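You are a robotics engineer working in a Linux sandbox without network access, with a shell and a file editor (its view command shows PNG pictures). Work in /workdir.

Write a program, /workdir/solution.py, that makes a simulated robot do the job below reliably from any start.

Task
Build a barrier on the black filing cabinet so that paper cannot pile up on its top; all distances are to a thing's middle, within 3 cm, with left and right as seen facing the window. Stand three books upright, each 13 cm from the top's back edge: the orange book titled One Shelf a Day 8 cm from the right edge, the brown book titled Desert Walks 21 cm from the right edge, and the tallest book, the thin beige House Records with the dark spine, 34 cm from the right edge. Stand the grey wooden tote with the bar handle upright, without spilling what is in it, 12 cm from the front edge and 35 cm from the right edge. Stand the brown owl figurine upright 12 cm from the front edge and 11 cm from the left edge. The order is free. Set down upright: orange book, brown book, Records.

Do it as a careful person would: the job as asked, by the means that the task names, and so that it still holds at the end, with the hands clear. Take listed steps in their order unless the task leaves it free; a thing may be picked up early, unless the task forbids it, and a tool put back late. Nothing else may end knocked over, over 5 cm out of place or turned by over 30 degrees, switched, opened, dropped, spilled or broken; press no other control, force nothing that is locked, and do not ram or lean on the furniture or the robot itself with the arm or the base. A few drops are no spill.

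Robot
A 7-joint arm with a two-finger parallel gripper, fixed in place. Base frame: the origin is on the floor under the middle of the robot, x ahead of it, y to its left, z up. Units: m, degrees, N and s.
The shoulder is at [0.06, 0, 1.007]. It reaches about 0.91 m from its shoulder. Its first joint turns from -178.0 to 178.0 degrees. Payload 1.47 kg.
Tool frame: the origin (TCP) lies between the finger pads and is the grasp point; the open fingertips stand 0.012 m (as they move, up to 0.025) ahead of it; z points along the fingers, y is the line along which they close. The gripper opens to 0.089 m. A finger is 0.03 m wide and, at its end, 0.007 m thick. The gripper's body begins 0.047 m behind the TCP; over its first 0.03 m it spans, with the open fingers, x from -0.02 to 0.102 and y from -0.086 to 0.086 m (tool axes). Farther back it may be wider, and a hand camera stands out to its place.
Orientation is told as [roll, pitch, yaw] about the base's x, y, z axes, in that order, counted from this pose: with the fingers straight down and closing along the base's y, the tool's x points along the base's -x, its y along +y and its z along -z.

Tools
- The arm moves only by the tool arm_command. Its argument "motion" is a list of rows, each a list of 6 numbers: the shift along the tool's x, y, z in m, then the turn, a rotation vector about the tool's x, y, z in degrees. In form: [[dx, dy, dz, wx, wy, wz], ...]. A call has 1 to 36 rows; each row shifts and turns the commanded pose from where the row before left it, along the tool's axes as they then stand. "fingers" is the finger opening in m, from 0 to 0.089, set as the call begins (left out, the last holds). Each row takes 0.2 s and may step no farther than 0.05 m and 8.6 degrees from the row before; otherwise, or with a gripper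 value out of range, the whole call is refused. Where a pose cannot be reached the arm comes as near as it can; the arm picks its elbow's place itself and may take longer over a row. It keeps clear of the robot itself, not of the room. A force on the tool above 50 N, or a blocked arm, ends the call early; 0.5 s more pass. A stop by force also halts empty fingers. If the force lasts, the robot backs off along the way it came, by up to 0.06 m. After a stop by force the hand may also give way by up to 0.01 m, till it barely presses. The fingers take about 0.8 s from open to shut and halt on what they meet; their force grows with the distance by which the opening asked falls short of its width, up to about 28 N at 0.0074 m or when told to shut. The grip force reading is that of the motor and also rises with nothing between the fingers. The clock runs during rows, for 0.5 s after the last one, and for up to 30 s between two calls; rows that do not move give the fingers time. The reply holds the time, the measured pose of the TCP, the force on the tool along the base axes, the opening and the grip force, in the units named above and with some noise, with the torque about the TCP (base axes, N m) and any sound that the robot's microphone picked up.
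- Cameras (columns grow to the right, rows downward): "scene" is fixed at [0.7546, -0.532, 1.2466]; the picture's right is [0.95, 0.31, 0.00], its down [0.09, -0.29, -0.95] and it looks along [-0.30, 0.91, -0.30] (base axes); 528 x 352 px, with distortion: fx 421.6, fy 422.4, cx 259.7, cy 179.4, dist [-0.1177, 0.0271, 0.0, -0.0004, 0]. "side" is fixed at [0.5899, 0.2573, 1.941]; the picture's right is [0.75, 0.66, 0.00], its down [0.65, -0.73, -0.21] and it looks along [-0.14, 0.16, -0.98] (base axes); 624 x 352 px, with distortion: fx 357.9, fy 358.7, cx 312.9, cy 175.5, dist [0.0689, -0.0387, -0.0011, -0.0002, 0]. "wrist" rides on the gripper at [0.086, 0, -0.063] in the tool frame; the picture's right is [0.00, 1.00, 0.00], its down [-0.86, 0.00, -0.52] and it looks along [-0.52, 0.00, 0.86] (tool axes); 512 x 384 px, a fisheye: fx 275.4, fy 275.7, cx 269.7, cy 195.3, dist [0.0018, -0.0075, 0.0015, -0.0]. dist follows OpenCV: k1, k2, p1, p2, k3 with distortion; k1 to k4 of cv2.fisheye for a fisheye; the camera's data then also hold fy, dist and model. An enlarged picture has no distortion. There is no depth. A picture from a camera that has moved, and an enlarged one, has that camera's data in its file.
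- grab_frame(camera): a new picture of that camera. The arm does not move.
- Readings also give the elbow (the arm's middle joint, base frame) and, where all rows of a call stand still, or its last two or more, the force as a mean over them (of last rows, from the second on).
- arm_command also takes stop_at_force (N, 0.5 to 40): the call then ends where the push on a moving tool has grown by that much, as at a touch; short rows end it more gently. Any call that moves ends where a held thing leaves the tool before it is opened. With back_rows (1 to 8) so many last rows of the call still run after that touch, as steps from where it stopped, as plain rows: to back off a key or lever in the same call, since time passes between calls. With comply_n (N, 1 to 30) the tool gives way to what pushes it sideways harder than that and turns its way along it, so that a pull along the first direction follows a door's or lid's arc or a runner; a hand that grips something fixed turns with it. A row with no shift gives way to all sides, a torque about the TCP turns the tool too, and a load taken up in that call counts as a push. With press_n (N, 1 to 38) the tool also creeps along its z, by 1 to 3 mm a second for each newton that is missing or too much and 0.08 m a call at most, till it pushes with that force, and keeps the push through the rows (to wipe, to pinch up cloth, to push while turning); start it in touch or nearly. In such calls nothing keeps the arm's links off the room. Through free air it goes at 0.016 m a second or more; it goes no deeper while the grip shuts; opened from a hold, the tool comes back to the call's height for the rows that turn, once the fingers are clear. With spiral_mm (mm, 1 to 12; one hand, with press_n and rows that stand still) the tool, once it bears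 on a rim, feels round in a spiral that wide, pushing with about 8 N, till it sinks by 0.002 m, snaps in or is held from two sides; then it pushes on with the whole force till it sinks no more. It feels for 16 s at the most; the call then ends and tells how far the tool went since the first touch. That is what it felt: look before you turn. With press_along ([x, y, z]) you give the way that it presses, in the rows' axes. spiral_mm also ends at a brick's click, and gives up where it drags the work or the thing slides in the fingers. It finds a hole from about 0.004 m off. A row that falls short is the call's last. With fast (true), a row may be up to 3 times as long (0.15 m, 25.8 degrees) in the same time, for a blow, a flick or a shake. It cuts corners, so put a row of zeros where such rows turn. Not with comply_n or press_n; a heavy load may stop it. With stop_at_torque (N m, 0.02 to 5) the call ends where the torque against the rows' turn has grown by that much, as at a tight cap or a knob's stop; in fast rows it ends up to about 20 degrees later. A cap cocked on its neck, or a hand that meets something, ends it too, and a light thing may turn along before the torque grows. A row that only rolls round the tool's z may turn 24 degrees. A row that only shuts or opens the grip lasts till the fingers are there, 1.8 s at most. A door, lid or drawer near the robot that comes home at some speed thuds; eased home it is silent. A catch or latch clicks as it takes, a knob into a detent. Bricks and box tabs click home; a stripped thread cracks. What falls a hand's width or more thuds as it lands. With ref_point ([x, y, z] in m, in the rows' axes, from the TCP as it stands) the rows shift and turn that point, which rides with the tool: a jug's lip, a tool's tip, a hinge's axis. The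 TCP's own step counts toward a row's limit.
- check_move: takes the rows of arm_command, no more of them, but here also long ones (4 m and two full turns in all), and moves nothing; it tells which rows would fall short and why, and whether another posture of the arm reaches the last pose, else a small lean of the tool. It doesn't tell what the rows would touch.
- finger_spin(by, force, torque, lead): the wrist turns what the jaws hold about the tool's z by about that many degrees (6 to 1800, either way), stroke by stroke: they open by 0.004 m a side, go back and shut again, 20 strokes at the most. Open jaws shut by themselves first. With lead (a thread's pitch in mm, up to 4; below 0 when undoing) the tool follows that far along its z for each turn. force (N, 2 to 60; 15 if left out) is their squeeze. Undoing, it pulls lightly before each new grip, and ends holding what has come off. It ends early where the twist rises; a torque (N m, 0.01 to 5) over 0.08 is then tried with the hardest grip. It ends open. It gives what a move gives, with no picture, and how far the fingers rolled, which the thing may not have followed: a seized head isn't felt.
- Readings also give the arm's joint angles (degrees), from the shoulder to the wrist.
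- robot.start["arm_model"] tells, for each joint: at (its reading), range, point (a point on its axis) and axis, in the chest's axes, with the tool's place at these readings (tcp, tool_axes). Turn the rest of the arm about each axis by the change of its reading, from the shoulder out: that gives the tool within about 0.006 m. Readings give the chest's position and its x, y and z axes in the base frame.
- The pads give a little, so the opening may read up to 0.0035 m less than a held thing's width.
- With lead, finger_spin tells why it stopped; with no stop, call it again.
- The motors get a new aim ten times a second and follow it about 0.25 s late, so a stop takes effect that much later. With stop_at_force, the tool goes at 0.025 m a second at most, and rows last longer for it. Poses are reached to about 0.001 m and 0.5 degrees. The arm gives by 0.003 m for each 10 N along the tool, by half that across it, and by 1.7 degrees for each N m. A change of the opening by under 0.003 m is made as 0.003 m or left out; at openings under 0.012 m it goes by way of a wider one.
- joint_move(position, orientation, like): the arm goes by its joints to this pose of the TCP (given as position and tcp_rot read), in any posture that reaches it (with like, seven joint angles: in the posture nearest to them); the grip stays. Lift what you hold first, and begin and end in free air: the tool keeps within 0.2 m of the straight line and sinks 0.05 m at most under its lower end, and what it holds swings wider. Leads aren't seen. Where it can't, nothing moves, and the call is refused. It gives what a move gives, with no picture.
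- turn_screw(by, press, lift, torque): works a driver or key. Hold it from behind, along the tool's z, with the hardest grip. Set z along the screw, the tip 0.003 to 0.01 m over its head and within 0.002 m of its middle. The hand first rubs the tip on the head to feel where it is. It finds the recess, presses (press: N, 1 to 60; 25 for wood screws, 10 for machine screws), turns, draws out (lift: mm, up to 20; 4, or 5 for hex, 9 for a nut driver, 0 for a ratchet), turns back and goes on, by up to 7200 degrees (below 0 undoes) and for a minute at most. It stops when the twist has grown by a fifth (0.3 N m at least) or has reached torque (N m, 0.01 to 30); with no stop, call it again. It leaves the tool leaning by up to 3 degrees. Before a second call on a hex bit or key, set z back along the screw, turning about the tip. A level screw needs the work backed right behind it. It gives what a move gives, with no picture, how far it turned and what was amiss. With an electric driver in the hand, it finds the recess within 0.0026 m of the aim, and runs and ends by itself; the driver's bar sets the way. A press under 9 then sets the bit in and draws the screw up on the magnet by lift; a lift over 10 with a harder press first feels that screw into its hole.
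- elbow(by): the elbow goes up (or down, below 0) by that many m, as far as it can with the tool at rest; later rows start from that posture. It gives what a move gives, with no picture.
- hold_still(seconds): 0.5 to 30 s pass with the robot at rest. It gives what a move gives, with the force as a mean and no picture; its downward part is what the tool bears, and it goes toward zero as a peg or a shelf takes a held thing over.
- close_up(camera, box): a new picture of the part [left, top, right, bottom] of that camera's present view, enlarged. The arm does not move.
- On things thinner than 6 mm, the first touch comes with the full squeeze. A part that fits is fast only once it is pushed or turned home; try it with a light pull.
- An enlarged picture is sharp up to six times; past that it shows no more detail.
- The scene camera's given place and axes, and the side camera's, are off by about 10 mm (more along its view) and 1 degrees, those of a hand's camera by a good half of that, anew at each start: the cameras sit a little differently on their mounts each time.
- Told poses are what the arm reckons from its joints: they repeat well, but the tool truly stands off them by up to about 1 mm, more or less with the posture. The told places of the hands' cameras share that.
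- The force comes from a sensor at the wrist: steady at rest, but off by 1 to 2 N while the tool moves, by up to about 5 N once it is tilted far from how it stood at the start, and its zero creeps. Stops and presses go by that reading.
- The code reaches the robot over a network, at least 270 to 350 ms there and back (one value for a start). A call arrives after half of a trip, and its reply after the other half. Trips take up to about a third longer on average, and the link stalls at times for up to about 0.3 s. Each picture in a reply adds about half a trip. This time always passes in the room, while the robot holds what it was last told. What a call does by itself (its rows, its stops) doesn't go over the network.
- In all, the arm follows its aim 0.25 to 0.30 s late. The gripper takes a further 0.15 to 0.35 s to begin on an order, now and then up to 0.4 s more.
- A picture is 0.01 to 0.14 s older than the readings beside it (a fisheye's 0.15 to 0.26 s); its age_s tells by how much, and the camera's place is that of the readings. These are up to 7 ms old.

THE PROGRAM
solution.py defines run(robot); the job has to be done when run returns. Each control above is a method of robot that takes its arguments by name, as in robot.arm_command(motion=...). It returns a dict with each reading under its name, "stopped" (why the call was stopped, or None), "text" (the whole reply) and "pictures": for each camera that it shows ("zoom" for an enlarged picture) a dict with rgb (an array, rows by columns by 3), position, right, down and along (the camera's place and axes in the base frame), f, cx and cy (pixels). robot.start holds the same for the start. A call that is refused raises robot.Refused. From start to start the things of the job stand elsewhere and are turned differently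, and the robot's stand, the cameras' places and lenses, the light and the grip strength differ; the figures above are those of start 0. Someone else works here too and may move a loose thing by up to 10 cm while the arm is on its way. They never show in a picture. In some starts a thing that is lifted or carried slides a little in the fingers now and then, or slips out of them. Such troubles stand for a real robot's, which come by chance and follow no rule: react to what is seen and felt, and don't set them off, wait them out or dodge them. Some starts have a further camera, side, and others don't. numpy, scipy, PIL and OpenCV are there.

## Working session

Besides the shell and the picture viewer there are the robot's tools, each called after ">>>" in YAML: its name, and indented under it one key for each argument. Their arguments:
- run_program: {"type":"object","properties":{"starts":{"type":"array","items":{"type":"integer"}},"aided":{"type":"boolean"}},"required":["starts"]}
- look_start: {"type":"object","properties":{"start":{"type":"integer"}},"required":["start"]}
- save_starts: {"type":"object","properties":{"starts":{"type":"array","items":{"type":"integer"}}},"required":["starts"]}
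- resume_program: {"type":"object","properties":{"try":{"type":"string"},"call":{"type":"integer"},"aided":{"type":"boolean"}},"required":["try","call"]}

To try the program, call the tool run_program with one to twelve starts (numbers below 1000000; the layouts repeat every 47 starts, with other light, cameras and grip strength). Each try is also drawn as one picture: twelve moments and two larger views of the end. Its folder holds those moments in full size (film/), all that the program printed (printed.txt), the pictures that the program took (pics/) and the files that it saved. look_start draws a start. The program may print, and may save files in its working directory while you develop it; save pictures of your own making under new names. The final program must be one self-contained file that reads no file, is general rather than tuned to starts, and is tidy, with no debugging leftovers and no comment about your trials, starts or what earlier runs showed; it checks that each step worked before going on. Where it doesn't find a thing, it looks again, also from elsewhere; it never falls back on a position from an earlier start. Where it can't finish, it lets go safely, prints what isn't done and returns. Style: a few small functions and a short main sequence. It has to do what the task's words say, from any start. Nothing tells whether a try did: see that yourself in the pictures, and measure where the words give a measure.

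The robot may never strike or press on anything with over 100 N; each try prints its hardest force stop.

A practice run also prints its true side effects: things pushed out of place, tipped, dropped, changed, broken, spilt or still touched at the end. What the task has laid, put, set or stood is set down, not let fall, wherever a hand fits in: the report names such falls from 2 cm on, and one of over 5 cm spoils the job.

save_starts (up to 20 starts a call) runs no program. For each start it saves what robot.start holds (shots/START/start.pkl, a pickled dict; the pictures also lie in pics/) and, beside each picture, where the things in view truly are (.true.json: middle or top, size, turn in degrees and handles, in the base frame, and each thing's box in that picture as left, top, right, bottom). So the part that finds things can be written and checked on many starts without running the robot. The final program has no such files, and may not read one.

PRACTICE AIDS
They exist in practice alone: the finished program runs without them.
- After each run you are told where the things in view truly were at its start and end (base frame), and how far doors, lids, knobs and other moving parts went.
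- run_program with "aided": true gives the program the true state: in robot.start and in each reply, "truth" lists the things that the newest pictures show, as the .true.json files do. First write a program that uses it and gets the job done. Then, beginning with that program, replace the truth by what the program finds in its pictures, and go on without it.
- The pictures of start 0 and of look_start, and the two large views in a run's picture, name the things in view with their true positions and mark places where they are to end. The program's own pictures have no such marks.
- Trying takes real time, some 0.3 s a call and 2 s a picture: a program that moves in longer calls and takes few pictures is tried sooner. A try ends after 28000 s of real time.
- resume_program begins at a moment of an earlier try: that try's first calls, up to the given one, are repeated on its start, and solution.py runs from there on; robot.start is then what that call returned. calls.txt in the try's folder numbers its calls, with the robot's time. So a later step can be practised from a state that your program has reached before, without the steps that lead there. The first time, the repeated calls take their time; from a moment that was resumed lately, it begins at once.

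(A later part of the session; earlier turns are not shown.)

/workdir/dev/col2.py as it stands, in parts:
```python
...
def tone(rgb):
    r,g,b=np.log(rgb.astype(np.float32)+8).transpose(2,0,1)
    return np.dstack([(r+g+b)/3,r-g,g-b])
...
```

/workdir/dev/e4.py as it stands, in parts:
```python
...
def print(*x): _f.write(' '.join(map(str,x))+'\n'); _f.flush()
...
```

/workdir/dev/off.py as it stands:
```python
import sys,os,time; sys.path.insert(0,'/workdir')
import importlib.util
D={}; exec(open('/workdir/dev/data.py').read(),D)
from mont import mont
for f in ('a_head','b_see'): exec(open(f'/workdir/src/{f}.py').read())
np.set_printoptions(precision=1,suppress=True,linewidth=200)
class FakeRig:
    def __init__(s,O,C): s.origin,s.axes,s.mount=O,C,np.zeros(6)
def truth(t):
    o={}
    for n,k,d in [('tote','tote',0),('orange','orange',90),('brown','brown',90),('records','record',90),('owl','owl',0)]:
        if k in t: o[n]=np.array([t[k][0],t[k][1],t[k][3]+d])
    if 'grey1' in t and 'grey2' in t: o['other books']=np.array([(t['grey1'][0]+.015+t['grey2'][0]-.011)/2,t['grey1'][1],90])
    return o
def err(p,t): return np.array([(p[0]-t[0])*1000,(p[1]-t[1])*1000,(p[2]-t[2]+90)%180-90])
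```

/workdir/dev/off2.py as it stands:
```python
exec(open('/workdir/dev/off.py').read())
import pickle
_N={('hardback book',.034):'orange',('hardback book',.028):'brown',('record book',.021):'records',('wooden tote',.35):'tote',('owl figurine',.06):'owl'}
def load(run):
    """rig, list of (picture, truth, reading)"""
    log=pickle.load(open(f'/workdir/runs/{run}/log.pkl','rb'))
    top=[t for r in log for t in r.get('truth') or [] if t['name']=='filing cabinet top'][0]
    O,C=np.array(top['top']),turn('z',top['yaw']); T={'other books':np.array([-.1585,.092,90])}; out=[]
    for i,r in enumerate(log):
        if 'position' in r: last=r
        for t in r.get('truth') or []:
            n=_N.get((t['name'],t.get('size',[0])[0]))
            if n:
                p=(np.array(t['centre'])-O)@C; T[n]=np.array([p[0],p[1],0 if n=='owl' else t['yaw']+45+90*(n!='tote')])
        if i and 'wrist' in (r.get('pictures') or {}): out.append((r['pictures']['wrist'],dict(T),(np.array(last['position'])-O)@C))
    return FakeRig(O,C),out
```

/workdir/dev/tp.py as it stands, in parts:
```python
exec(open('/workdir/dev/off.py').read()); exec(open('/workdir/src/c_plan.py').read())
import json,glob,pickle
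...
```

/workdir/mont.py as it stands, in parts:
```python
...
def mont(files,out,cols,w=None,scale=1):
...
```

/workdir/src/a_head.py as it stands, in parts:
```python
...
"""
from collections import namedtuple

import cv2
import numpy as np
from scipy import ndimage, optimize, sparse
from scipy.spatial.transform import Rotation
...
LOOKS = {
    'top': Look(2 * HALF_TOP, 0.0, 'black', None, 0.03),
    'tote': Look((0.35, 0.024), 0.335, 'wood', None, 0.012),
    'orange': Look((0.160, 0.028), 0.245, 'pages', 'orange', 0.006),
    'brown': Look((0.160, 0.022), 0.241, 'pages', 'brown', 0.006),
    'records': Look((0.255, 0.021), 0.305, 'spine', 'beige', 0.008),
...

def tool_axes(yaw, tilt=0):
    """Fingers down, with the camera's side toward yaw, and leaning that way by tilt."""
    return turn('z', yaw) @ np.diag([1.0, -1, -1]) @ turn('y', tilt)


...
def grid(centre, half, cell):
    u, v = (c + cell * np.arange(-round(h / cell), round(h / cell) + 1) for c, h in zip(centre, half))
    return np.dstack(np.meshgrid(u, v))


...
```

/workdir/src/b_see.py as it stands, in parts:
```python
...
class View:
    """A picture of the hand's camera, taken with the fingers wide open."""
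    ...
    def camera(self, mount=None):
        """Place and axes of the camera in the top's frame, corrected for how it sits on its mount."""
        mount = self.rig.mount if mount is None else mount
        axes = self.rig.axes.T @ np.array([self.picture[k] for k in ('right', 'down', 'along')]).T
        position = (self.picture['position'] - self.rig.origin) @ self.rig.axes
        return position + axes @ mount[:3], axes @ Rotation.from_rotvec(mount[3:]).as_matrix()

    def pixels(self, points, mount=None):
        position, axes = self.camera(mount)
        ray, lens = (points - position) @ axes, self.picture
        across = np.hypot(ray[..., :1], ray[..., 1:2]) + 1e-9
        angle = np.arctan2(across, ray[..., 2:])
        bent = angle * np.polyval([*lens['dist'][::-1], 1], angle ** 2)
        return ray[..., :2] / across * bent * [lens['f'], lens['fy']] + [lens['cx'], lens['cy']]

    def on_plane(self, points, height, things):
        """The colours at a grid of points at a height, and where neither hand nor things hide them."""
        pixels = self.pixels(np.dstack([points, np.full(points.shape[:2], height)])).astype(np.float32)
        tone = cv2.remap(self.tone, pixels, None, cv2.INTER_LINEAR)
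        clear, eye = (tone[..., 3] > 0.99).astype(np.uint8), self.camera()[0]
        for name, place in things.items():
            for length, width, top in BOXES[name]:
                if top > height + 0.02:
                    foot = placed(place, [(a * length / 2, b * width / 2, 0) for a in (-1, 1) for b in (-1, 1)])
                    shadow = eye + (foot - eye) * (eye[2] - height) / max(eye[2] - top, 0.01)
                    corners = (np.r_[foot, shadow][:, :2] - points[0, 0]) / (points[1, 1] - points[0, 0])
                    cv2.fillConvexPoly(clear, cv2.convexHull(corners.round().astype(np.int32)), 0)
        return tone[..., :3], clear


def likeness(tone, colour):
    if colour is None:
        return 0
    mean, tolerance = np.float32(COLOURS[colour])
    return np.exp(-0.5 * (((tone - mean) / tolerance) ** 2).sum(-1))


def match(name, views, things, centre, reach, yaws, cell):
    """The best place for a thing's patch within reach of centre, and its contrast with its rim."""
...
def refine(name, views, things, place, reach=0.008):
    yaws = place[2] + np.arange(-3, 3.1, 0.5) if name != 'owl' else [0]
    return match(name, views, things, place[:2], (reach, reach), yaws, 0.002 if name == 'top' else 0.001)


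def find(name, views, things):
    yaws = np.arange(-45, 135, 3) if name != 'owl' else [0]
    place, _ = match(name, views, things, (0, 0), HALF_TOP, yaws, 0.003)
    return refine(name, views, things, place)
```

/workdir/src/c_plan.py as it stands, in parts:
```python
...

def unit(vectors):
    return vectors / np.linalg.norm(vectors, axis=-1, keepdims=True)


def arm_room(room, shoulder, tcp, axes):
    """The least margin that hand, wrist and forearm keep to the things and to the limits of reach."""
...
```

>>> run_program:
  starts: [1,3,7,11,19,23,25,28,33,36]
  aided: true

```text
start 1: the program ran to its end; ended at 25 s after 15 calls; force stops 0; side effects: none; picture: runs/010_start1/film.png
truly, at the start (base frame, m): hardback book middle [0.412, 0.478, 0.904], turned -45.0 degrees; filing cabinet top top [0.378, 0.386, 0.78], turned -45.0 degrees; hardback book middle [0.392, 0.503, 0.902], turned -45.0 degrees; record book middle [0.286, 0.623, 0.932], turned -45.0 degrees; wooden tote middle [0.179, 0.405, 0.955], turned -53.0 degrees; owl figurine middle [0.438, 0.046, 0.831], turned 32.0 degrees; hang tag middle [0.258, 0.3, 1.08], turned to 0.0 degrees (shut -80.0, open 80.0); glass float ball middle [0.162, 0.461, 0.837], turned -15.0 degrees; wooden ball middle [0.228, 0.374, 0.837], turned -15.0 degrees; hardback book middle [0.321, 0.575, 0.903], turned -45.0 degrees; hardback book middle [0.339, 0.555, 0.903], turned -45.0 degrees
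truly, at the end (base frame, m): hardback book middle [0.412, 0.478, 0.904], turned -45.0 degrees; filing cabinet top top [0.378, 0.386, 0.78], turned -45.0 degrees; hardback book middle [0.392, 0.503, 0.902], turned -45.0 degrees; record book middle [0.286, 0.623, 0.932], turned -45.0 degrees; wooden tote middle [0.179, 0.405, 0.955], turned -53.0 degrees; owl figurine middle [0.438, 0.046, 0.831], turned 32.0 degrees; hang tag middle [0.258, 0.3, 1.08], turned to 0.0 degrees (shut -80.0, open 80.0)
truly, parts that move: hang tag turns from -80 (shut) to 80 (open) degrees: 0 at the start, 0 to 0 on the way, 0 at the end

start 3: the program ran to its end; ended at 25 s after 15 calls; force stops 0; side effects: none; picture: runs/010_start3/film.png
truly, at the start (base frame, m): hardback book middle [0.412, 0.478, 0.904], turned -45.0 degrees; filing cabinet top top [0.378, 0.386, 0.78], turned -45.0 degrees; hardback book middle [0.392, 0.503, 0.902], turned -45.0 degrees; record book middle [0.286, 0.623, 0.932], turned -45.0 degrees; wooden tote middle [0.179, 0.405, 0.955], turned -53.0 degrees; owl figurine middle [0.552, 0.065, 0.831], turned -118.0 degrees; hang tag middle [0.258, 0.3, 1.08], turned to 0.0 degrees (shut -80.0, open 80.0); wooden ball middle [0.228, 0.374, 0.837], turned -15.0 degrees
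truly, at the end (base frame, m): hardback book middle [0.412, 0.478, 0.904], turned -45.0 degrees; filing cabinet top top [0.378, 0.386, 0.78], turned -45.0 degrees; hardback book middle [0.392, 0.503, 0.902], turned -45.0 degrees; record book middle [0.286, 0.623, 0.932], turned -45.0 degrees; wooden tote middle [0.179, 0.405, 0.955], turned -53.0 degrees; owl figurine middle [0.552, 0.065, 0.831], turned -118.0 degrees; hang tag middle [0.258, 0.3, 1.08], turned to 0.0 degrees (shut -80.0, open 80.0)
truly, parts that move: hang tag turns from -80 (shut) to 80 (open) degrees: 0 at the start, 0 to 0 on the way, 0 at the end

start 7: the program ran to its end; ended at 26 s after 15 calls; force stops 0; side effects: none; picture: runs/010_start7/film.png
truly, at the start (base frame, m): hardback book middle [0.483, 0.478, 0.904], turned -45.0 degrees; filing cabinet top top [0.449, 0.386, 0.78], turned -45.0 degrees; hardback book middle [0.462, 0.503, 0.902], turned -45.0 degrees; record book middle [0.357, 0.623, 0.932], turned -45.0 degrees; wooden tote middle [0.249, 0.405, 0.955], turned -53.0 degrees; owl figurine middle [0.404, 0.18, 0.831], turned 55.0 degrees; hang tag middle [0.329, 0.3, 1.08], turned to 0.0 degrees (shut -80.0, open 80.0); wooden ball middle [0.299, 0.374, 0.837], turned -15.0 degrees; hardback book middle [0.41, 0.555, 0.903], turned -45.0 degrees; hardback book middle [0.391, 0.575, 0.903], turned -45.0 degrees; glass float ball middle [0.233, 0.461, 0.837], turned -15.0 degrees
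truly, at the end (base frame, m): hardback book middle [0.483, 0.478, 0.904], turned -45.0 degrees; filing cabinet top top [0.449, 0.386, 0.78], turned -45.0 degrees; hardback book middle [0.462, 0.503, 0.902], turned -45.0 degrees; record book middle [0.357, 0.623, 0.932], turned -45.0 degrees; wooden tote middle [0.249, 0.405, 0.955], turned -53.0 degrees; owl figurine middle [0.404, 0.18, 0.831], turned 55.0 degrees; hang tag middle [0.329, 0.3, 1.08], turned to 0.0 degrees (shut -80.0, open 80.0)
truly, parts that move: hang tag turns from -80 (shut) to 80 (open) degrees: 0 at the start, 0 to 0 on the way, 0 at the end

start 11: the program ran to its end; ended at 25 s after 16 calls; force stops 0; side effects: none; picture: runs/010_start11/film.png
truly, at the start (base frame, m): hardback book middle [0.448, 0.584, 0.904], turned -45.0 degrees; filing cabinet top top [0.413, 0.492, 0.78], turned -45.0 degrees; hardback book middle [0.427, 0.609, 0.902], turned -45.0 degrees; record book middle [0.321, 0.729, 0.932], turned -45.0 degrees; wooden tote middle [0.214, 0.511, 0.955], turned -53.0 degrees; owl figurine middle [0.454, 0.27, 0.831], turned -77.0 degrees; hang tag middle [0.294, 0.406, 1.08], turned to 0.0 degrees (shut -80.0, open 80.0)
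truly, at the end (base frame, m): hardback book middle [0.448, 0.584, 0.904], turned -45.0 degrees; filing cabinet top top [0.413, 0.492, 0.78], turned -45.0 degrees; hardback book middle [0.427, 0.609, 0.902], turned -45.0 degrees; record book middle [0.321, 0.729, 0.932], turned -45.0 degrees; wooden tote middle [0.214, 0.511, 0.955], turned -53.0 degrees; owl figurine middle [0.454, 0.27, 0.831], turned -77.0 degrees; hang tag middle [0.294, 0.406, 1.08], turned to 0.0 degrees (shut -80.0, open 80.0)
truly, parts that move: hang tag turns from -80 (shut) to 80 (open) degrees: 0 at the start, 0 to 0 on the way, 0 at the end

start 19: the program ran to its end; ended at 26 s after 15 calls; force stops 0; side effects: none; picture: runs/010_start19/film.png
truly, at the start (base frame, m): hardback book middle [0.448, 0.513, 0.904], turned -45.0 degrees; filing cabinet top top [0.414, 0.421, 0.78], turned -45.0 degrees; hardback book middle [0.427, 0.538, 0.902], turned -45.0 degrees; record book middle [0.322, 0.658, 0.932], turned -45.0 degrees; wooden tote middle [0.214, 0.441, 0.955], turned -53.0 degrees; owl figurine middle [0.383, 0.187, 0.831], turned 161.0 degrees; hang tag middle [0.294, 0.335, 1.08], turned to 0.0 degrees (shut -80.0, open 80.0)
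truly, at the end (base frame, m): hardback book middle [0.448, 0.513, 0.904], turned -45.0 degrees; filing cabinet top top [0.414, 0.421, 0.78], turned -45.0 degrees; hardback book middle [0.427, 0.538, 0.902], turned -45.0 degrees; record book middle [0.322, 0.658, 0.932], turned -45.0 degrees; wooden tote middle [0.214, 0.441, 0.955], turned -53.0 degrees; owl figurine middle [0.383, 0.187, 0.831], turned 161.0 degrees; hang tag middle [0.294, 0.335, 1.08], turned to 0.0 degrees (shut -80.0, open 80.0)
truly, parts that move: hang tag turns from -80 (shut) to 80 (open) degrees: 0 at the start, 0 to 0 on the way, 0 at the end

start 23: the program ran to its end; ended at 24 s after 16 calls; force stops 0; side effects: none; picture: runs/010_start23/film.png
truly, at the start (base frame, m): hardback book middle [0.377, 0.513, 0.904], turned -45.0 degrees; filing cabinet top top [0.343, 0.421, 0.78], turned -45.0 degrees; hardback book middle [0.356, 0.538, 0.902], turned -45.0 degrees; record book middle [0.251, 0.658, 0.932], turned -45.0 degrees; wooden tote middle [0.143, 0.441, 0.955], turned -53.0 degrees; owl figurine middle [0.411, 0.135, 0.831], turned -154.0 degrees; hang tag middle [0.223, 0.335, 1.08], turned to 0.0 degrees (shut -80.0, open 80.0); wooden ball middle [0.193, 0.41, 0.837], turned -15.0 degrees; glass float ball middle [0.127, 0.497, 0.837], turned -15.0 degrees; hardback book middle [0.304, 0.59, 0.903], turned -45.0 degrees; hardback book middle [0.285, 0.61, 0.903], turned -45.0 degrees
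truly, at the end (base frame, m): hardback book middle [0.377, 0.513, 0.904], turned -45.0 degrees; filing cabinet top top [0.343, 0.421, 0.78], turned -45.0 degrees; hardback book middle [0.356, 0.538, 0.902], turned -45.0 degrees; record book middle [0.251, 0.658, 0.932], turned -45.0 degrees; wooden tote middle [0.143, 0.441, 0.955], turned -53.0 degrees; owl figurine middle [0.411, 0.135, 0.831], turned -154.0 degrees; hang tag middle [0.223, 0.335, 1.08], turned to 0.0 degrees (shut -80.0, open 80.0)
truly, parts that move: hang tag turns from -80 (shut) to 80 (open) degrees: 0 at the start, 0 to 0 on the way, 0 at the end

start 25: the program ran to its end; ended at 26 s after 15 calls; force stops 0; side effects: none; picture: runs/010_start25/film.png
truly, at the start (base frame, m): hardback book middle [0.448, 0.513, 0.904], turned -45.0 degrees; filing cabinet top top [0.413, 0.421, 0.78], turned -45.0 degrees; hardback book middle [0.427, 0.538, 0.902], turned -45.0 degrees; record book middle [0.321, 0.658, 0.932], turned -45.0 degrees; wooden tote middle [0.214, 0.441, 0.955], turned -53.0 degrees; owl figurine middle [0.332, 0.197, 0.831], turned -157.0 degrees; hang tag middle [0.294, 0.335, 1.08], turned to 0.0 degrees (shut -80.0, open 80.0); wooden ball middle [0.263, 0.41, 0.837], turned -15.0 degrees; hardback book middle [0.375, 0.59, 0.903], turned -45.0 degrees; hardback book middle [0.356, 0.61, 0.903], turned -45.0 degrees; glass float ball middle [0.198, 0.497, 0.837], turned -15.0 degrees
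truly, at the end (base frame, m): hardback book middle [0.448, 0.513, 0.904], turned -45.0 degrees; filing cabinet top top [0.413, 0.421, 0.78], turned -45.0 degrees; hardback book middle [0.427, 0.538, 0.902], turned -45.0 degrees; record book middle [0.321, 0.658, 0.932], turned -45.0 degrees; wooden tote middle [0.214, 0.441, 0.955], turned -53.0 degrees; owl figurine middle [0.332, 0.197, 0.831], turned -157.0 degrees; hang tag middle [0.294, 0.335, 1.08], turned to 0.0 degrees (shut -80.0, open 80.0)
truly, parts that move: hang tag turns from -80 (shut) to 80 (open) degrees: 0 at the start, 0 to 0 on the way, 0 at the end

start 28: the program ran to its end; ended at 26 s after 15 calls; force stops 0; side effects: none; picture: runs/010_start28/film.png
truly, at the start (base frame, m): hardback book middle [0.412, 0.549, 0.904], turned -45.0 degrees; filing cabinet top top [0.378, 0.456, 0.78], turned -45.0 degrees; hardback book middle [0.392, 0.574, 0.902], turned -45.0 degrees; record book middle [0.286, 0.694, 0.932], turned -45.0 degrees; wooden tote middle [0.179, 0.476, 0.955], turned -53.0 degrees; owl figurine middle [0.318, 0.277, 0.831], turned 32.0 degrees; hang tag middle [0.258, 0.371, 1.08], turned to 0.0 degrees (shut -80.0, open 80.0); wooden ball middle [0.228, 0.445, 0.837], turned -15.0 degrees; glass float ball middle [0.162, 0.532, 0.837], turned -15.0 degrees; hardback book middle [0.339, 0.626, 0.903], turned -45.0 degrees; hardback book middle [0.321, 0.645, 0.903], turned -45.0 degrees
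truly, at the end (base frame, m): hardback book middle [0.412, 0.549, 0.904], turned -45.0 degrees; filing cabinet top top [0.378, 0.456, 0.78], turned -45.0 degrees; hardback book middle [0.392, 0.574, 0.902], turned -45.0 degrees; record book middle [0.286, 0.694, 0.932], turned -45.0 degrees; wooden tote middle [0.179, 0.476, 0.955], turned -53.0 degrees; owl figurine middle [0.318, 0.277, 0.831], turned 32.0 degrees; hang tag middle [0.258, 0.371, 1.08], turned to 0.0 degrees (shut -80.0, open 80.0)
truly, parts that move: hang tag turns from -80 (shut) to 80 (open) degrees: 0 at the start, 0 to 0 on the way, 0 at the end

start 33: the program ran to its end; ended at 26 s after 16 calls; force stops 0; side effects: none; picture: runs/010_start33/film.png
truly, at the start (base frame, m): hardback book middle [0.483, 0.549, 0.904], turned -45.0 degrees; filing cabinet top top [0.449, 0.456, 0.78], turned -45.0 degrees; hardback book middle [0.462, 0.574, 0.902], turned -45.0 degrees; record book middle [0.357, 0.694, 0.932], turned -45.0 degrees; wooden tote middle [0.249, 0.476, 0.955], turned -53.0 degrees; owl figurine middle [0.655, 0.191, 0.831], turned -5.0 degrees; hang tag middle [0.329, 0.371, 1.08], turned to 0.0 degrees (shut -80.0, open 80.0)
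truly, at the end (base frame, m): hardback book middle [0.483, 0.549, 0.904], turned -45.0 degrees; filing cabinet top top [0.449, 0.456, 0.78], turned -45.0 degrees; hardback book middle [0.462, 0.574, 0.902], turned -45.0 degrees; record book middle [0.357, 0.694, 0.932], turned -45.0 degrees; wooden tote middle [0.249, 0.476, 0.955], turned -53.0 degrees; owl figurine middle [0.655, 0.191, 0.831], turned -5.0 degrees; hang tag middle [0.329, 0.371, 1.08], turned to 0.0 degrees (shut -80.0, open 80.0)
truly, parts that move: hang tag turns from -80 (shut) to 80 (open) degrees: 0 at the start, 0 to 0 on the way, 0 at the end

start 36: the program ran to its end; ended at 23 s after 15 calls; force stops 0; side effects: none; picture: runs/010_start36/film.png
truly, at the start (base frame, m): hardback book middle [0.412, 0.478, 0.904], turned -45.0 degrees; filing cabinet top top [0.378, 0.385, 0.78], turned -45.0 degrees; hardback book middle [0.392, 0.503, 0.902], turned -45.0 degrees; record book middle [0.286, 0.623, 0.932], turned -45.0 degrees; wooden tote middle [0.179, 0.405, 0.955], turned -53.0 degrees; owl figurine middle [0.388, 0.183, 0.831], turned 22.0 degrees; hang tag middle [0.258, 0.3, 1.08], turned to 0.0 degrees (shut -80.0, open 80.0); glass float ball middle [0.163, 0.461, 0.837], turned -15.0 degrees; wooden ball middle [0.228, 0.374, 0.837], turned -15.0 degrees
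truly, at the end (base frame, m): hardback book middle [0.412, 0.478, 0.904], turned -45.0 degrees; filing cabinet top top [0.378, 0.385, 0.78], turned -45.0 degrees; hardback book middle [0.392, 0.503, 0.902], turned -45.0 degrees; record book middle [0.286, 0.623, 0.932], turned -45.0 degrees; wooden tote middle [0.179, 0.405, 0.955], turned -53.0 degrees; owl figurine middle [0.388, 0.183, 0.831], turned 22.0 degrees; hang tag middle [0.258, 0.3, 1.08], turned to 0.0 degrees (shut -80.0, open 80.0)
truly, parts that move: hang tag turns from -80 (shut) to 80 (open) degrees: 0 at the start, 0 to 0 on the way, 0 at the end
```

```bash
ls /workdir/runs
```

```text
004_start2
005_start2
006_start0
006_start11
006_start12
006_start4
007_start1
007_start13
007_start19
007_start23
007_start25
007_start28
007_start3
007_start7
008_start13
009_start13
010_start1
010_start11
010_start19
010_start23
010_start25
010_start28
010_start3
010_start33
010_start36
010_start7
```

```bash
cd /workdir && cat > dev/c1.py <<'EOF'
exec(open('/workdir/dev/off2.py').read())
from itertools import combinations
RUNS=['010_start%d'%i for i in (1,3,7,11,19,23,25,28,33,36)]
def rays(view,pixels):
    lens=view.picture
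    bent=(pixels-[lens['cx'],lens['cy']])/[lens['f'],lens['fy']]
    size=np.linalg.norm(bent,axis=1,keepdims=True)+1e-9
    angle=size/np.polyval([*lens['dist'][::-1],1],size**2)
    return np.c_[bent/size*np.sin(angle),np.cos(angle)]
def pairs(views):
    sift=cv2.SIFT_create(contrastThreshold=0.02)
    F=[]
    for v in views:
        g=np.uint8(np.clip((v.tone[...,0]-2.5)*82,0,255))
        k,d=sift.detectAndCompute(g,cv2.erode(np.uint8(v.tone[...,3]),np.ones((9,9))))
        F.append((rays(v,np.array([p.pt for p in k])),d))
    out={}
    for i,j in combinations(range(len(views)),2):
        m=[a for a,b in cv2.BFMatcher().knnMatch(F[i][1],F[j][1],k=2) if a.distance<.7*b.distance]
        out[i,j]=(F[i][0][[a.queryIdx for a in m]],F[j][0][[a.trainIdx for a in m]])
    return out
PRIOR=np.array([.005,.005,.008,.01,.01,.01])
def calib(views,P,idx):
    def res(x):
        cams={i:views[i].camera(x*PRIOR) for i in idx}; r=[]
        for (i,j),(a,b) in P.items():
            if i in idx and j in idx:
                (p,A),(q,B)=cams[i],cams[j]; a,b=a@A.T,b@B.T; t=q-p
                na,nb=np.cross(t,a),np.cross(t,b)
                r.append((na*b).sum(1)/np.sqrt((na**2).sum(1)+(nb**2).sum(1))/.002)
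        return np.r_[np.concatenate(r),x]
    x=optimize.least_squares(res,np.zeros(6),loss='soft_l1').x
    s=optimize.least_squares(res,x,loss='cauchy')
    return s.x*PRIOR,(abs(s.fun)<2).sum(),len(s.fun),np.median(abs(s.fun))*.002*275
if __name__=='__main__':
  for run in RUNS:
    rig,w=load(run); views=[View(rig,p) for p,_,_ in w]; t0=time.time(); P=pairs(views); print(run,'%.1f'%(time.time()-t0))
    for idx in ([0,1,2,3,4],[0,1,2,3,4,5],[0,1,2,3,4,6],[0,1,2,3,4,5,6],[1,3,5,6],[0,2,4,5,6]):
        t0=time.time(); m,n,N,med=calib(views,P,idx); print('   ',m[:3]*1000,np.degrees(m[3:])*10,n,N,'%.2f'%med,idx,'%.1f'%(time.time()-t0))
EOF
python3 dev/c1.py
```

```text
010_start1 1.0
    [-2.6 11.1 -1.1] [1.8 2.9 0.9] 392 578 0.47 [0, 1, 2, 3, 4] 0.1
    [-1.8  7.7 -1.9] [1.1 2.3 1.1] 528 824 0.57 [0, 1, 2, 3, 4, 5] 0.2
    [-2.6  8.1 -5.6] [1.6 3.  0.5] 516 762 0.45 [0, 1, 2, 3, 4, 6] 0.1
    [-1.4  7.3 -2.2] [1.3 1.9 0.5] 661 1032 0.55 [0, 1, 2, 3, 4, 5, 6] 0.2
    [ 0.3  4.  -2.1] [ 0.2  0.1 -1.3] 127 220 0.76 [1, 3, 5, 6] 0.1
    [-3.4  7.6 -1. ] [1.6 3.2 0.5] 316 509 0.60 [0, 2, 4, 5, 6] 0.1
010_start3 0.7
    [ 6.2  1.5 -2.6] [-1.  -2.9  6. ] 469 616 0.33 [0, 1, 2, 3, 4] 0.1
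    [6.4 2.5 1.6] [-0.7 -3.1  6. ] 656 859 0.32 [0, 1, 2, 3, 4, 5] 0.1
    [ 6.   2.9 -1.1] [-0.5 -2.8  5.5] 598 800 0.32 [0, 1, 2, 3, 4, 6] 0.2
    [6.4 2.8 1. ] [-0.5 -3.1  5.5] 794 1061 0.32 [0, 1, 2, 3, 4, 5, 6] 0.2
    [ 6.2  3.6 -1.3] [ 0.6 -2.   6. ] 162 229 0.29 [1, 3, 5, 6] 0.1
    [6.5 1.8 1.2] [-1.5 -3.5  5.2] 353 470 0.30 [0, 2, 4, 5, 6] 0.1
010_start7 1.3
    [ 3.4 -0.6  1.8] [-0.7  1.7  1.9] 379 548 0.44 [0, 1, 2, 3, 4] 0.2
    [ 3.3 -0.5 -0.6] [-0.7  1.7  1.5] 494 746 0.50 [0, 1, 2, 3, 4, 5] 0.2
    [4.2 0.1 0.1] [-0.1  0.9  0.9] 516 748 0.44 [0, 1, 2, 3, 4, 6] 0.1
    [ 4.   0.1 -0.8] [-0.2  1.1  0.7] 643 966 0.49 [0, 1, 2, 3, 4, 5, 6] 0.2
    [ 2.3  1.2 -0.9] [0.8 2.2 0.8] 144 225 0.45 [1, 3, 5, 6] 0.1
    [ 7.2 -1.9 -1.7] [-1.8 -0.8  0.6] 292 458 0.53 [0, 2, 4, 5, 6] 0.1
010_start11 1.1
    [-23.9   2.7 -10.5] [-3.7 24.3 -4.3] 161 396 1.82 [0, 1, 2, 3, 4] 0.4
    [-0.4  4.2  0.9] [-1.3  4.5 -0.7] 299 541 0.74 [0, 1, 2, 3, 4, 5] 0.3
    [0.3 3.8 1.5] [-1.3  4.  -2.3] 403 681 0.65 [0, 1, 2, 3, 4, 6] 0.1
    [0.3 3.6 1.3] [-1.5  4.  -2.5] 489 850 0.69 [0, 1, 2, 3, 4, 5, 6] 0.2
    [ 3.1 -1.9  3.5] [-3.6 -0.5 -6.9] 98 190 0.93 [1, 3, 5, 6] 0.1
    [-0.2  4.6  0.8] [-1.1  3.7 -3.8] 269 424 0.57 [0, 2, 4, 5, 6] 0.2
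010_start19 1.2
    [-0.4 12.1  3.6] [-4.1  0.9 -2.3] 270 417 0.50 [0, 1, 2, 3, 4] 0.3
    [-0.2 12.2 -2.3] [-4.   0.7 -1.9] 377 596 0.53 [0, 1, 2, 3, 4, 5] 0.4
    [-0.2 12.7  0.1] [-3.6  0.8 -3.8] 395 629 0.56 [0, 1, 2, 3, 4, 6] 0.2
    [-0.1 13.8 -1.9] [-2.8  0.7 -3.6] 517 838 0.60 [0, 1, 2, 3, 4, 5, 6] 0.2
    [-1.4 12.2 -6.7] [-2.  -0.1 -2.7] 107 201 0.84 [1, 3, 5, 6] 0.1
    [ 0.7 14.3 -1.6] [-3.   0.2 -5.2] 289 447 0.54 [0, 2, 4, 5, 6] 0.1
010_start23 0.9
    [3.7 2.9 0.4] [-3.4 -3.7  2.8] 530 706 0.27 [0, 1, 2, 3, 4] 0.1
    [4.6 1.7 5.7] [-4.2 -4.5  3.2] 722 964 0.27 [0, 1, 2, 3, 4, 5] 0.1
    [3.7 1.5 5.5] [-4.3 -3.7  3.2] 674 929 0.30 [0, 1, 2, 3, 4, 6] 0.1
    [4.4 1.1 6.2] [-4.5 -4.3  3.3] 874 1205 0.28 [0, 1, 2, 3, 4, 5, 6] 0.2
    [3.7 0.8 7.9] [-4.1 -3.9  2.9] 169 234 0.26 [1, 3, 5, 6] 0.1
    [4.2 1.2 6. ] [-4.3 -4.6  3. ] 395 570 0.30 [0, 2, 4, 5, 6] 0.1
010_start25 0.5
    [ 2.8 -4.3  5.6] [ 2.9  1.8 -0.5] 411 573 0.41 [0, 1, 2, 3, 4] 0.2
    [ 3.4 -3.9  4.9] [ 3.1  1.3 -0.5] 552 810 0.45 [0, 1, 2, 3, 4, 5] 0.2
    [36.  -5.5 46.4] [  2.5 -25.6   2.3] 472 841 0.88 [0, 1, 2, 3, 4, 6] 0.2
    [ 3.7 -3.7  5. ] [ 3.2  1.1 -0.2] 765 1102 0.43 [0, 1, 2, 3, 4, 5, 6] 0.1
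    [ 4.6 -3.5  6.5] [ 3.2  0.4 -1.1] 170 247 0.45 [1, 3, 5, 6] 0.0
    [41.6 -6.6 -1.5] [  3.2 -24.1  -8.1] 237 549 1.36 [0, 2, 4, 5, 6] 0.3
010_start28 0.5
    [-7.7  3.6  7. ] [-0.2  0.4 -2.9] 414 631 0.51 [0, 1, 2, 3, 4] 0.1
    [-4.5  3.2 16.3] [-0.4 -2.  -1.8] 567 898 0.57 [0, 1, 2, 3, 4, 5] 0.1
    [-5.4  1.3 15. ] [-2.  -1.2 -1.5] 606 891 0.46 [0, 1, 2, 3, 4, 6] 0.1
    [-4.3  1.6 16.4] [-1.9 -1.9 -1. ] 773 1173 0.51 [0, 1, 2, 3, 4, 5, 6] 0.1
    [-2.7  0.  19.1] [-2.5 -1.  -0.6] 176 272 0.44 [1, 3, 5, 6] 0.0
    [-1.5  2.5 14.8] [-1.8 -4.8 -2.7] 368 530 0.44 [0, 2, 4, 5, 6] 0.1
010_start33 0.6
    [-1.9  5.3 15. ] [-2.3  5.8 -0.5] 300 460 0.54 [0, 1, 2, 3, 4] 0.1
    [0.7 3.4 5.4] [-2.4  3.8  0.7] 425 666 0.62 [0, 1, 2, 3, 4, 5] 0.1
    [-0.4  3.8  8.4] [-2.9  4.5  0.4] 426 692 0.61 [0, 1, 2, 3, 4, 6] 0.1
    [0.7 3.5 7.3] [-2.7  3.8  1.5] 555 927 0.68 [0, 1, 2, 3, 4, 5, 6] 0.1
    [ 3.8  4.  11.7] [-3.3  2.  -0.1] 139 268 0.89 [1, 3, 5, 6] 0.0
    [1.6 3.7 7.2] [-2.3  4.1  2.7] 256 415 0.63 [0, 2, 4, 5, 6] 0.0
010_start36 0.6
    [ 4.  -1.8 -0.9] [ 2.   3.7 -6. ] 474 579 0.26 [0, 1, 2, 3, 4] 0.1
    [ 2.6 -1.7  0.7] [ 1.8  4.9 -6. ] 645 802 0.29 [0, 1, 2, 3, 4, 5] 0.1
    [ 4.1 -0.7  1.1] [ 2.6  3.6 -5.6] 648 826 0.29 [0, 1, 2, 3, 4, 6] 0.1
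    [ 3.  -0.9  0.4] [ 2.5  4.5 -5.8] 827 1066 0.31 [0, 1, 2, 3, 4, 5, 6] 0.1
    [2.7 0.3 1.8] [ 3.   4.4 -6.6] 156 232 0.41 [1, 3, 5, 6] 0.0
    [ 3.1 -1.4  0.1] [ 2.4  4.3 -5.5] 396 508 0.29 [0, 2, 4, 5, 6] 0.1
```

```bash
cd /workdir && python3 - <<'EOF'
s=open('src/b_see.py').read()
s=s.replace('''    def on_plane(self, points, height, things):''','''    def features(self):
        """The rays to the picture's corners and blobs, in the camera's axes, and their descriptors."""
        grey = np.uint8(np.clip(82 * (self.tone[..., 0] - 2.5), 0, 255))
        mask = cv2.erode(np.uint8(self.tone[..., 3]), np.ones((9, 9)))
        spots, descriptors = cv2.SIFT_create(contrastThreshold=0.02).detectAndCompute(grey, mask)
        lens = self.picture
        bent = (cv2.KeyPoint_convert(spots) - [lens['cx'], lens['cy']]) / [lens['f'], lens['fy']]
        angle = np.linalg.norm(bent, axis=1, keepdims=True)
        angle = angle / np.polyval([*lens['dist'][::-1], 1], angle ** 2)
        return np.c_[unit(bent) * np.sin(angle), np.cos(angle)], descriptors

    def on_plane(self, points, height, things):''')
s=s.replace('''def likeness(tone, colour):''','''def find_mount(views):
    """The camera's shift and turn on its mount with which rays to the same spot meet best."""
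    pairs, usual = [], np.array([0.005, 0.005, 0.008, 0.01, 0.01, 0.01])
    for (one, rays, marks), (two, rays2, marks2) in combinations([(v, *v.features()) for v in views], 2):
        same = [a for a, b in cv2.BFMatcher().knnMatch(marks, marks2, k=2) if a.distance < 0.7 * b.distance]
        pairs.append((one, two, rays[[m.queryIdx for m in same]], rays2[[m.trainIdx for m in same]]))

    def misfit(guess, tolerance):
        gaps = []
        for one, two, rays, rays2 in pairs:
            (place, axes), (place2, axes2) = one.camera(guess * usual), two.camera(guess * usual)
            normal, normal2 = (np.cross(place2 - place, r) for r in (rays @ axes.T, rays2 @ axes2.T))
            gaps.extend((normal * (rays2 @ axes2.T)).sum(1) / np.sqrt((normal ** 2 + normal2 ** 2).sum(1)))
        return np.r_[np.divide(gaps, np.hypot(gaps, tolerance)), guess]

    guess = np.zeros(6)
    for tolerance in (0.015, 0.006, 0.003):
        guess = optimize.least_squares(misfit, guess, args=[tolerance]).x
    return guess * usual


def likeness(tone, colour):''')
open('src/b_see.py','w').write(s)
s=open('src/a_head.py').read()
s=s.replace("from collections import namedtuple\n","from collections import namedtuple\nfrom itertools import combinations\n").replace("optimize, sparse","optimize")
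s=s.replace('''def tool_axes(''','''def unit(vectors):
    return vectors / np.linalg.norm(vectors, axis=-1, keepdims=True)


def tool_axes(''')
open('src/a_head.py','w').write(s)
s=open('src/c_plan.py').read()
s=s.replace('''def unit(vectors):
    return vectors / np.linalg.norm(vectors, axis=-1, keepdims=True)


''','')
open('src/c_plan.py','w').write(s)
EOF
cat > dev/c2.py <<'EOF'
exec(open('/workdir/dev/off2.py').read())
RUNS=['010_start%d'%i for i in (1,3,7,11,19,23,25,28,33,36)]
M={}
for run in RUNS:
    rig,w=load(run); O,C=rig.origin,rig.axes; views=[View(rig,p) for p,_,_ in w]; T=w[-1][1]
    rig.origin,rig.axes=np.array([0,0,.78]),np.eye(3); t0=time.time()
    cam=views[0].camera()[0]; h=np.degrees(np.arctan2(cam[1],cam[0]-.06))
    p,sc=match('top',views[:1],{},cam[:2],(.4,.4),h-90+np.arange(-60,61,4),.01)
    s=f'{run[9:]:3s} top {sc:.2f} {err(p,[O[0],O[1],-45])} {time.time()-t0:.1f}s'
    rig.origin,rig.axes=O,C; t0=time.time()
    rig.mount=M[run]=find_mount(views); s+=f' mount {rig.mount[:3]*1000} {np.degrees(rig.mount[3:])*10} {time.time()-t0:.1f}s'
    t0=time.time(); p,sc=refine('top',views,{},np.zeros(3),.04); s+=f' top {sc:.2f} {err(p,[0,0,0])} {time.time()-t0:.1f}s'
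    print(s); s='     '; things={}; t0=time.time()
    for n in list(LOOKS)[1:]:
        p,sc=find(n,views[1:5],things); things[n]=p
        s+=f' {n[:3]} {sc:.2f} {err(p,T[n])}'
    print(s,'%.1fs'%(time.time()-t0))
pickle.dump(M,open('/workdir/dev/mounts.pkl','wb'))
EOF
python3 dev/c2.py
```

```text
1   top 0.17 [ 167.2 -143.8  -47.4] 0.2s mount [-0.5  5.9 -1.8] [0.7 1.3 0.3] 1.6s top 0.16 [4. 6. 1.] 0.5s
      tot 0.51 [ 6.1 -0.7  0.5] ora 0.78 [1.  1.9 0. ] bro 0.73 [-0.2  1.4  0.5] rec 0.67 [1.6 2.5 0. ] oth 0.58 [1.5 1.  0.5] owl 0.42 [ 1.2 -0.   0. ] 1.1s
3   top 0.25 [199.2 -61.3 -65.2] 0.1s mount [6.3 2.5 1. ] [-0.6 -3.   5.4] 0.8s top 0.25 [2. 0. 1.] 0.6s
      tot 0.53 [ 5.1 -2.7  0. ] ora 0.80 [ 0.  -1.1  0. ] bro 0.76 [-1.2 -2.6  0. ] rec 0.70 [ 0.6 -0.5  0. ] oth 0.61 [-0.5 -3.   0.5] owl 0.44 [-4.  -0.1  0. ] 1.4s
7   top 0.21 [ 154.3 -128.8  -71.5] 0.1s mount [ 4.1  0.4 -0.9] [0.  1.  0.6] 1.2s top 0.18 [0.  4.  0.5] 0.5s
      tot 0.54 [ 4.9 -0.   0. ] ora 0.82 [0.  0.9 0. ] bro 0.77 [-0.5  1.1  0.5] rec 0.52 [0.6 1.5 0. ] oth 0.57 [-0.5  0.   0.5] owl 0.53 [-1.8 -0.5  0. ] 1.1s
11  top 0.22 [218.4 -86.9  80.4] 0.1s mount [0.4 3.4 1.6] [-1.6  4.  -2.6] 1.4s top 0.23 [2. 2. 1.] 0.5s
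      tot 0.54 [-18.9   2.3   0.5] ora 0.84 [-0.7  1.2 -0.5] bro 0.80 [-1.2  0.4  0. ] rec 0.66 [-0.4  1.5  0. ] oth 0.61 [-0.5  0.   0.5] owl 0.50 [-2. -1.  0.] 1.2s
19  top 0.22 [ 165.3 -152.8  -48.4] 0.1s mount [-0.  12.4 -1.6] [-3.6  0.6 -3.5] 1.4s top 0.22 [2. 4. 1.] 0.6s
      tot 0.53 [-17.4   2.3   0.5] ora 0.85 [ 0.   0.9 -0.5] bro 0.84 [-0.5  1.1 -0.5] rec 0.70 [0.6 2.5 0. ] oth 0.61 [ 0.5  0.  -0.5] owl 0.45 [-1.5 -0.6  0. ] 1.4s
23  top 0.23 [ 176.1 -151.7  -43.1] 0.1s mount [4.5 1.1 6.2] [-4.4 -4.4  3.3] 0.9s top 0.20 [0.  2.  1.5] 0.6s
      tot 0.56 [ 2.6 -1.7  0. ] ora 0.89 [-2.  -1.1  0. ] bro 0.86 [-2.5 -0.9  0.5] rec 0.61 [-1.4  0.5  0. ] oth 0.63 [-1.5 -2.   0.5] owl 0.48 [-3.3  0.1  0. ] 1.0s
25  top 0.23 [174.1 -43.1 -45.1] 0.0s mount [ 3.4 -3.7  4.9] [ 3.2  1.2 -0.2] 1.1s top 0.24 [ 0.  10.   0.5] 0.5s
      tot 0.53 [3.9 1.6 0.5] ora 0.83 [-0.7  3.2  0. ] bro 0.81 [-1.2  2.4  0. ] rec 0.60 [0.6 3.5 0. ] oth 0.59 [-0.5  2.   0.5] owl 0.47 [-2.1  1.7  0. ] 1.2s
28  top 0.22 [ 187.  -157.2  -41.6] 0.1s mount [-4.   1.1 15.8] [-2.1 -2.3 -1.1] 1.4s top 0.26 [0.  4.  0.5] 0.5s
      tot 0.53 [3.9 0.6 1. ] ora 0.81 [-0.3 -0.8  0.5] bro 0.81 [-1.5 -1.3  0.5] rec 0.52 [ 1.3  0.8 -0.5] oth 0.58 [-0.5 -1.   0.5] owl 0.57 [-0.1 -0.   0. ] 1.3s
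33  top 0.19 [ 160.9 -145.5  -65.8] 0.1s mount [0.7 3.6 6.9] [-2.5  3.8  1.4] 1.9s top 0.21 [0. 2. 0.] 0.8s
      tot 0.49 [ 6.6  0.3 -0.5] ora 0.81 [ 1.7  0.2 -0.5] bro 0.79 [ 1.2  0.4 -0.5] rec 0.44 [1.3 1.8 0. ] oth 0.55 [-0.5  0.   1. ] owl 0.52 [-2.  -2.3  0. ] 2.7s
36  top 0.21 [156.8 -81.5 -40.1] 0.1s mount [ 2.8 -1.   0.4] [ 2.4  4.6 -5.7] 1.5s top 0.19 [0.  8.  0.5] 0.5s
      tot 0.56 [3.9 0.6 0.5] ora 0.82 [ 0.7  2.2 -0.5] bro 0.77 [-0.5  0.7 -0.5] rec 0.71 [1.3 2.8 0. ] oth 0.60 [ 0.5  2.  -0.5] owl 0.52 [-2.9  0.8  0. ] 1.5s
```

```bash
cd /workdir && cat > dev/c3.py <<'EOF'
exec(open('/workdir/dev/off2.py').read())
M=pickle.load(open('/workdir/dev/mounts.pkl','rb')); ims=[]
for run in list(M)[:8:2]:
    rig,w=load(run); v=View(rig,w[0][0]); G=grid((0,0),(.7,.5),.004)
    px=v.pixels(np.dstack([G,np.zeros(G.shape[:2])])).astype(np.float32)
    im=cv2.remap(w[0][0]['rgb'],px,None,cv2.INTER_LINEAR)[::-1,:,::-1].copy()
    tone,clear=v.on_plane(G,0,{})
    ims.append(im); ims.append(cv2.cvtColor(np.uint8(255*np.where(clear,likeness(tone,'black'),.3))[::-1],cv2.COLOR_GRAY2BGR))
    rig.mount=M[run]; views=[View(rig,p) for p,_,_ in w]; T=w[-1][1]
    for th in ({},T):
        L=[v.on_plane(G,0,th) for v in views]
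        ims.append(cv2.cvtColor(np.uint8(255*(sum(c*likeness(t,'black') for t,c in L)+.08)/(sum(c for t,c in L)+.2))[::-1],cv2.COLOR_GRAY2BGR))
mont(ims,'/workdir/v/o.png',4)
EOF
python3 dev/c3.py
```

```text
(no output)
```

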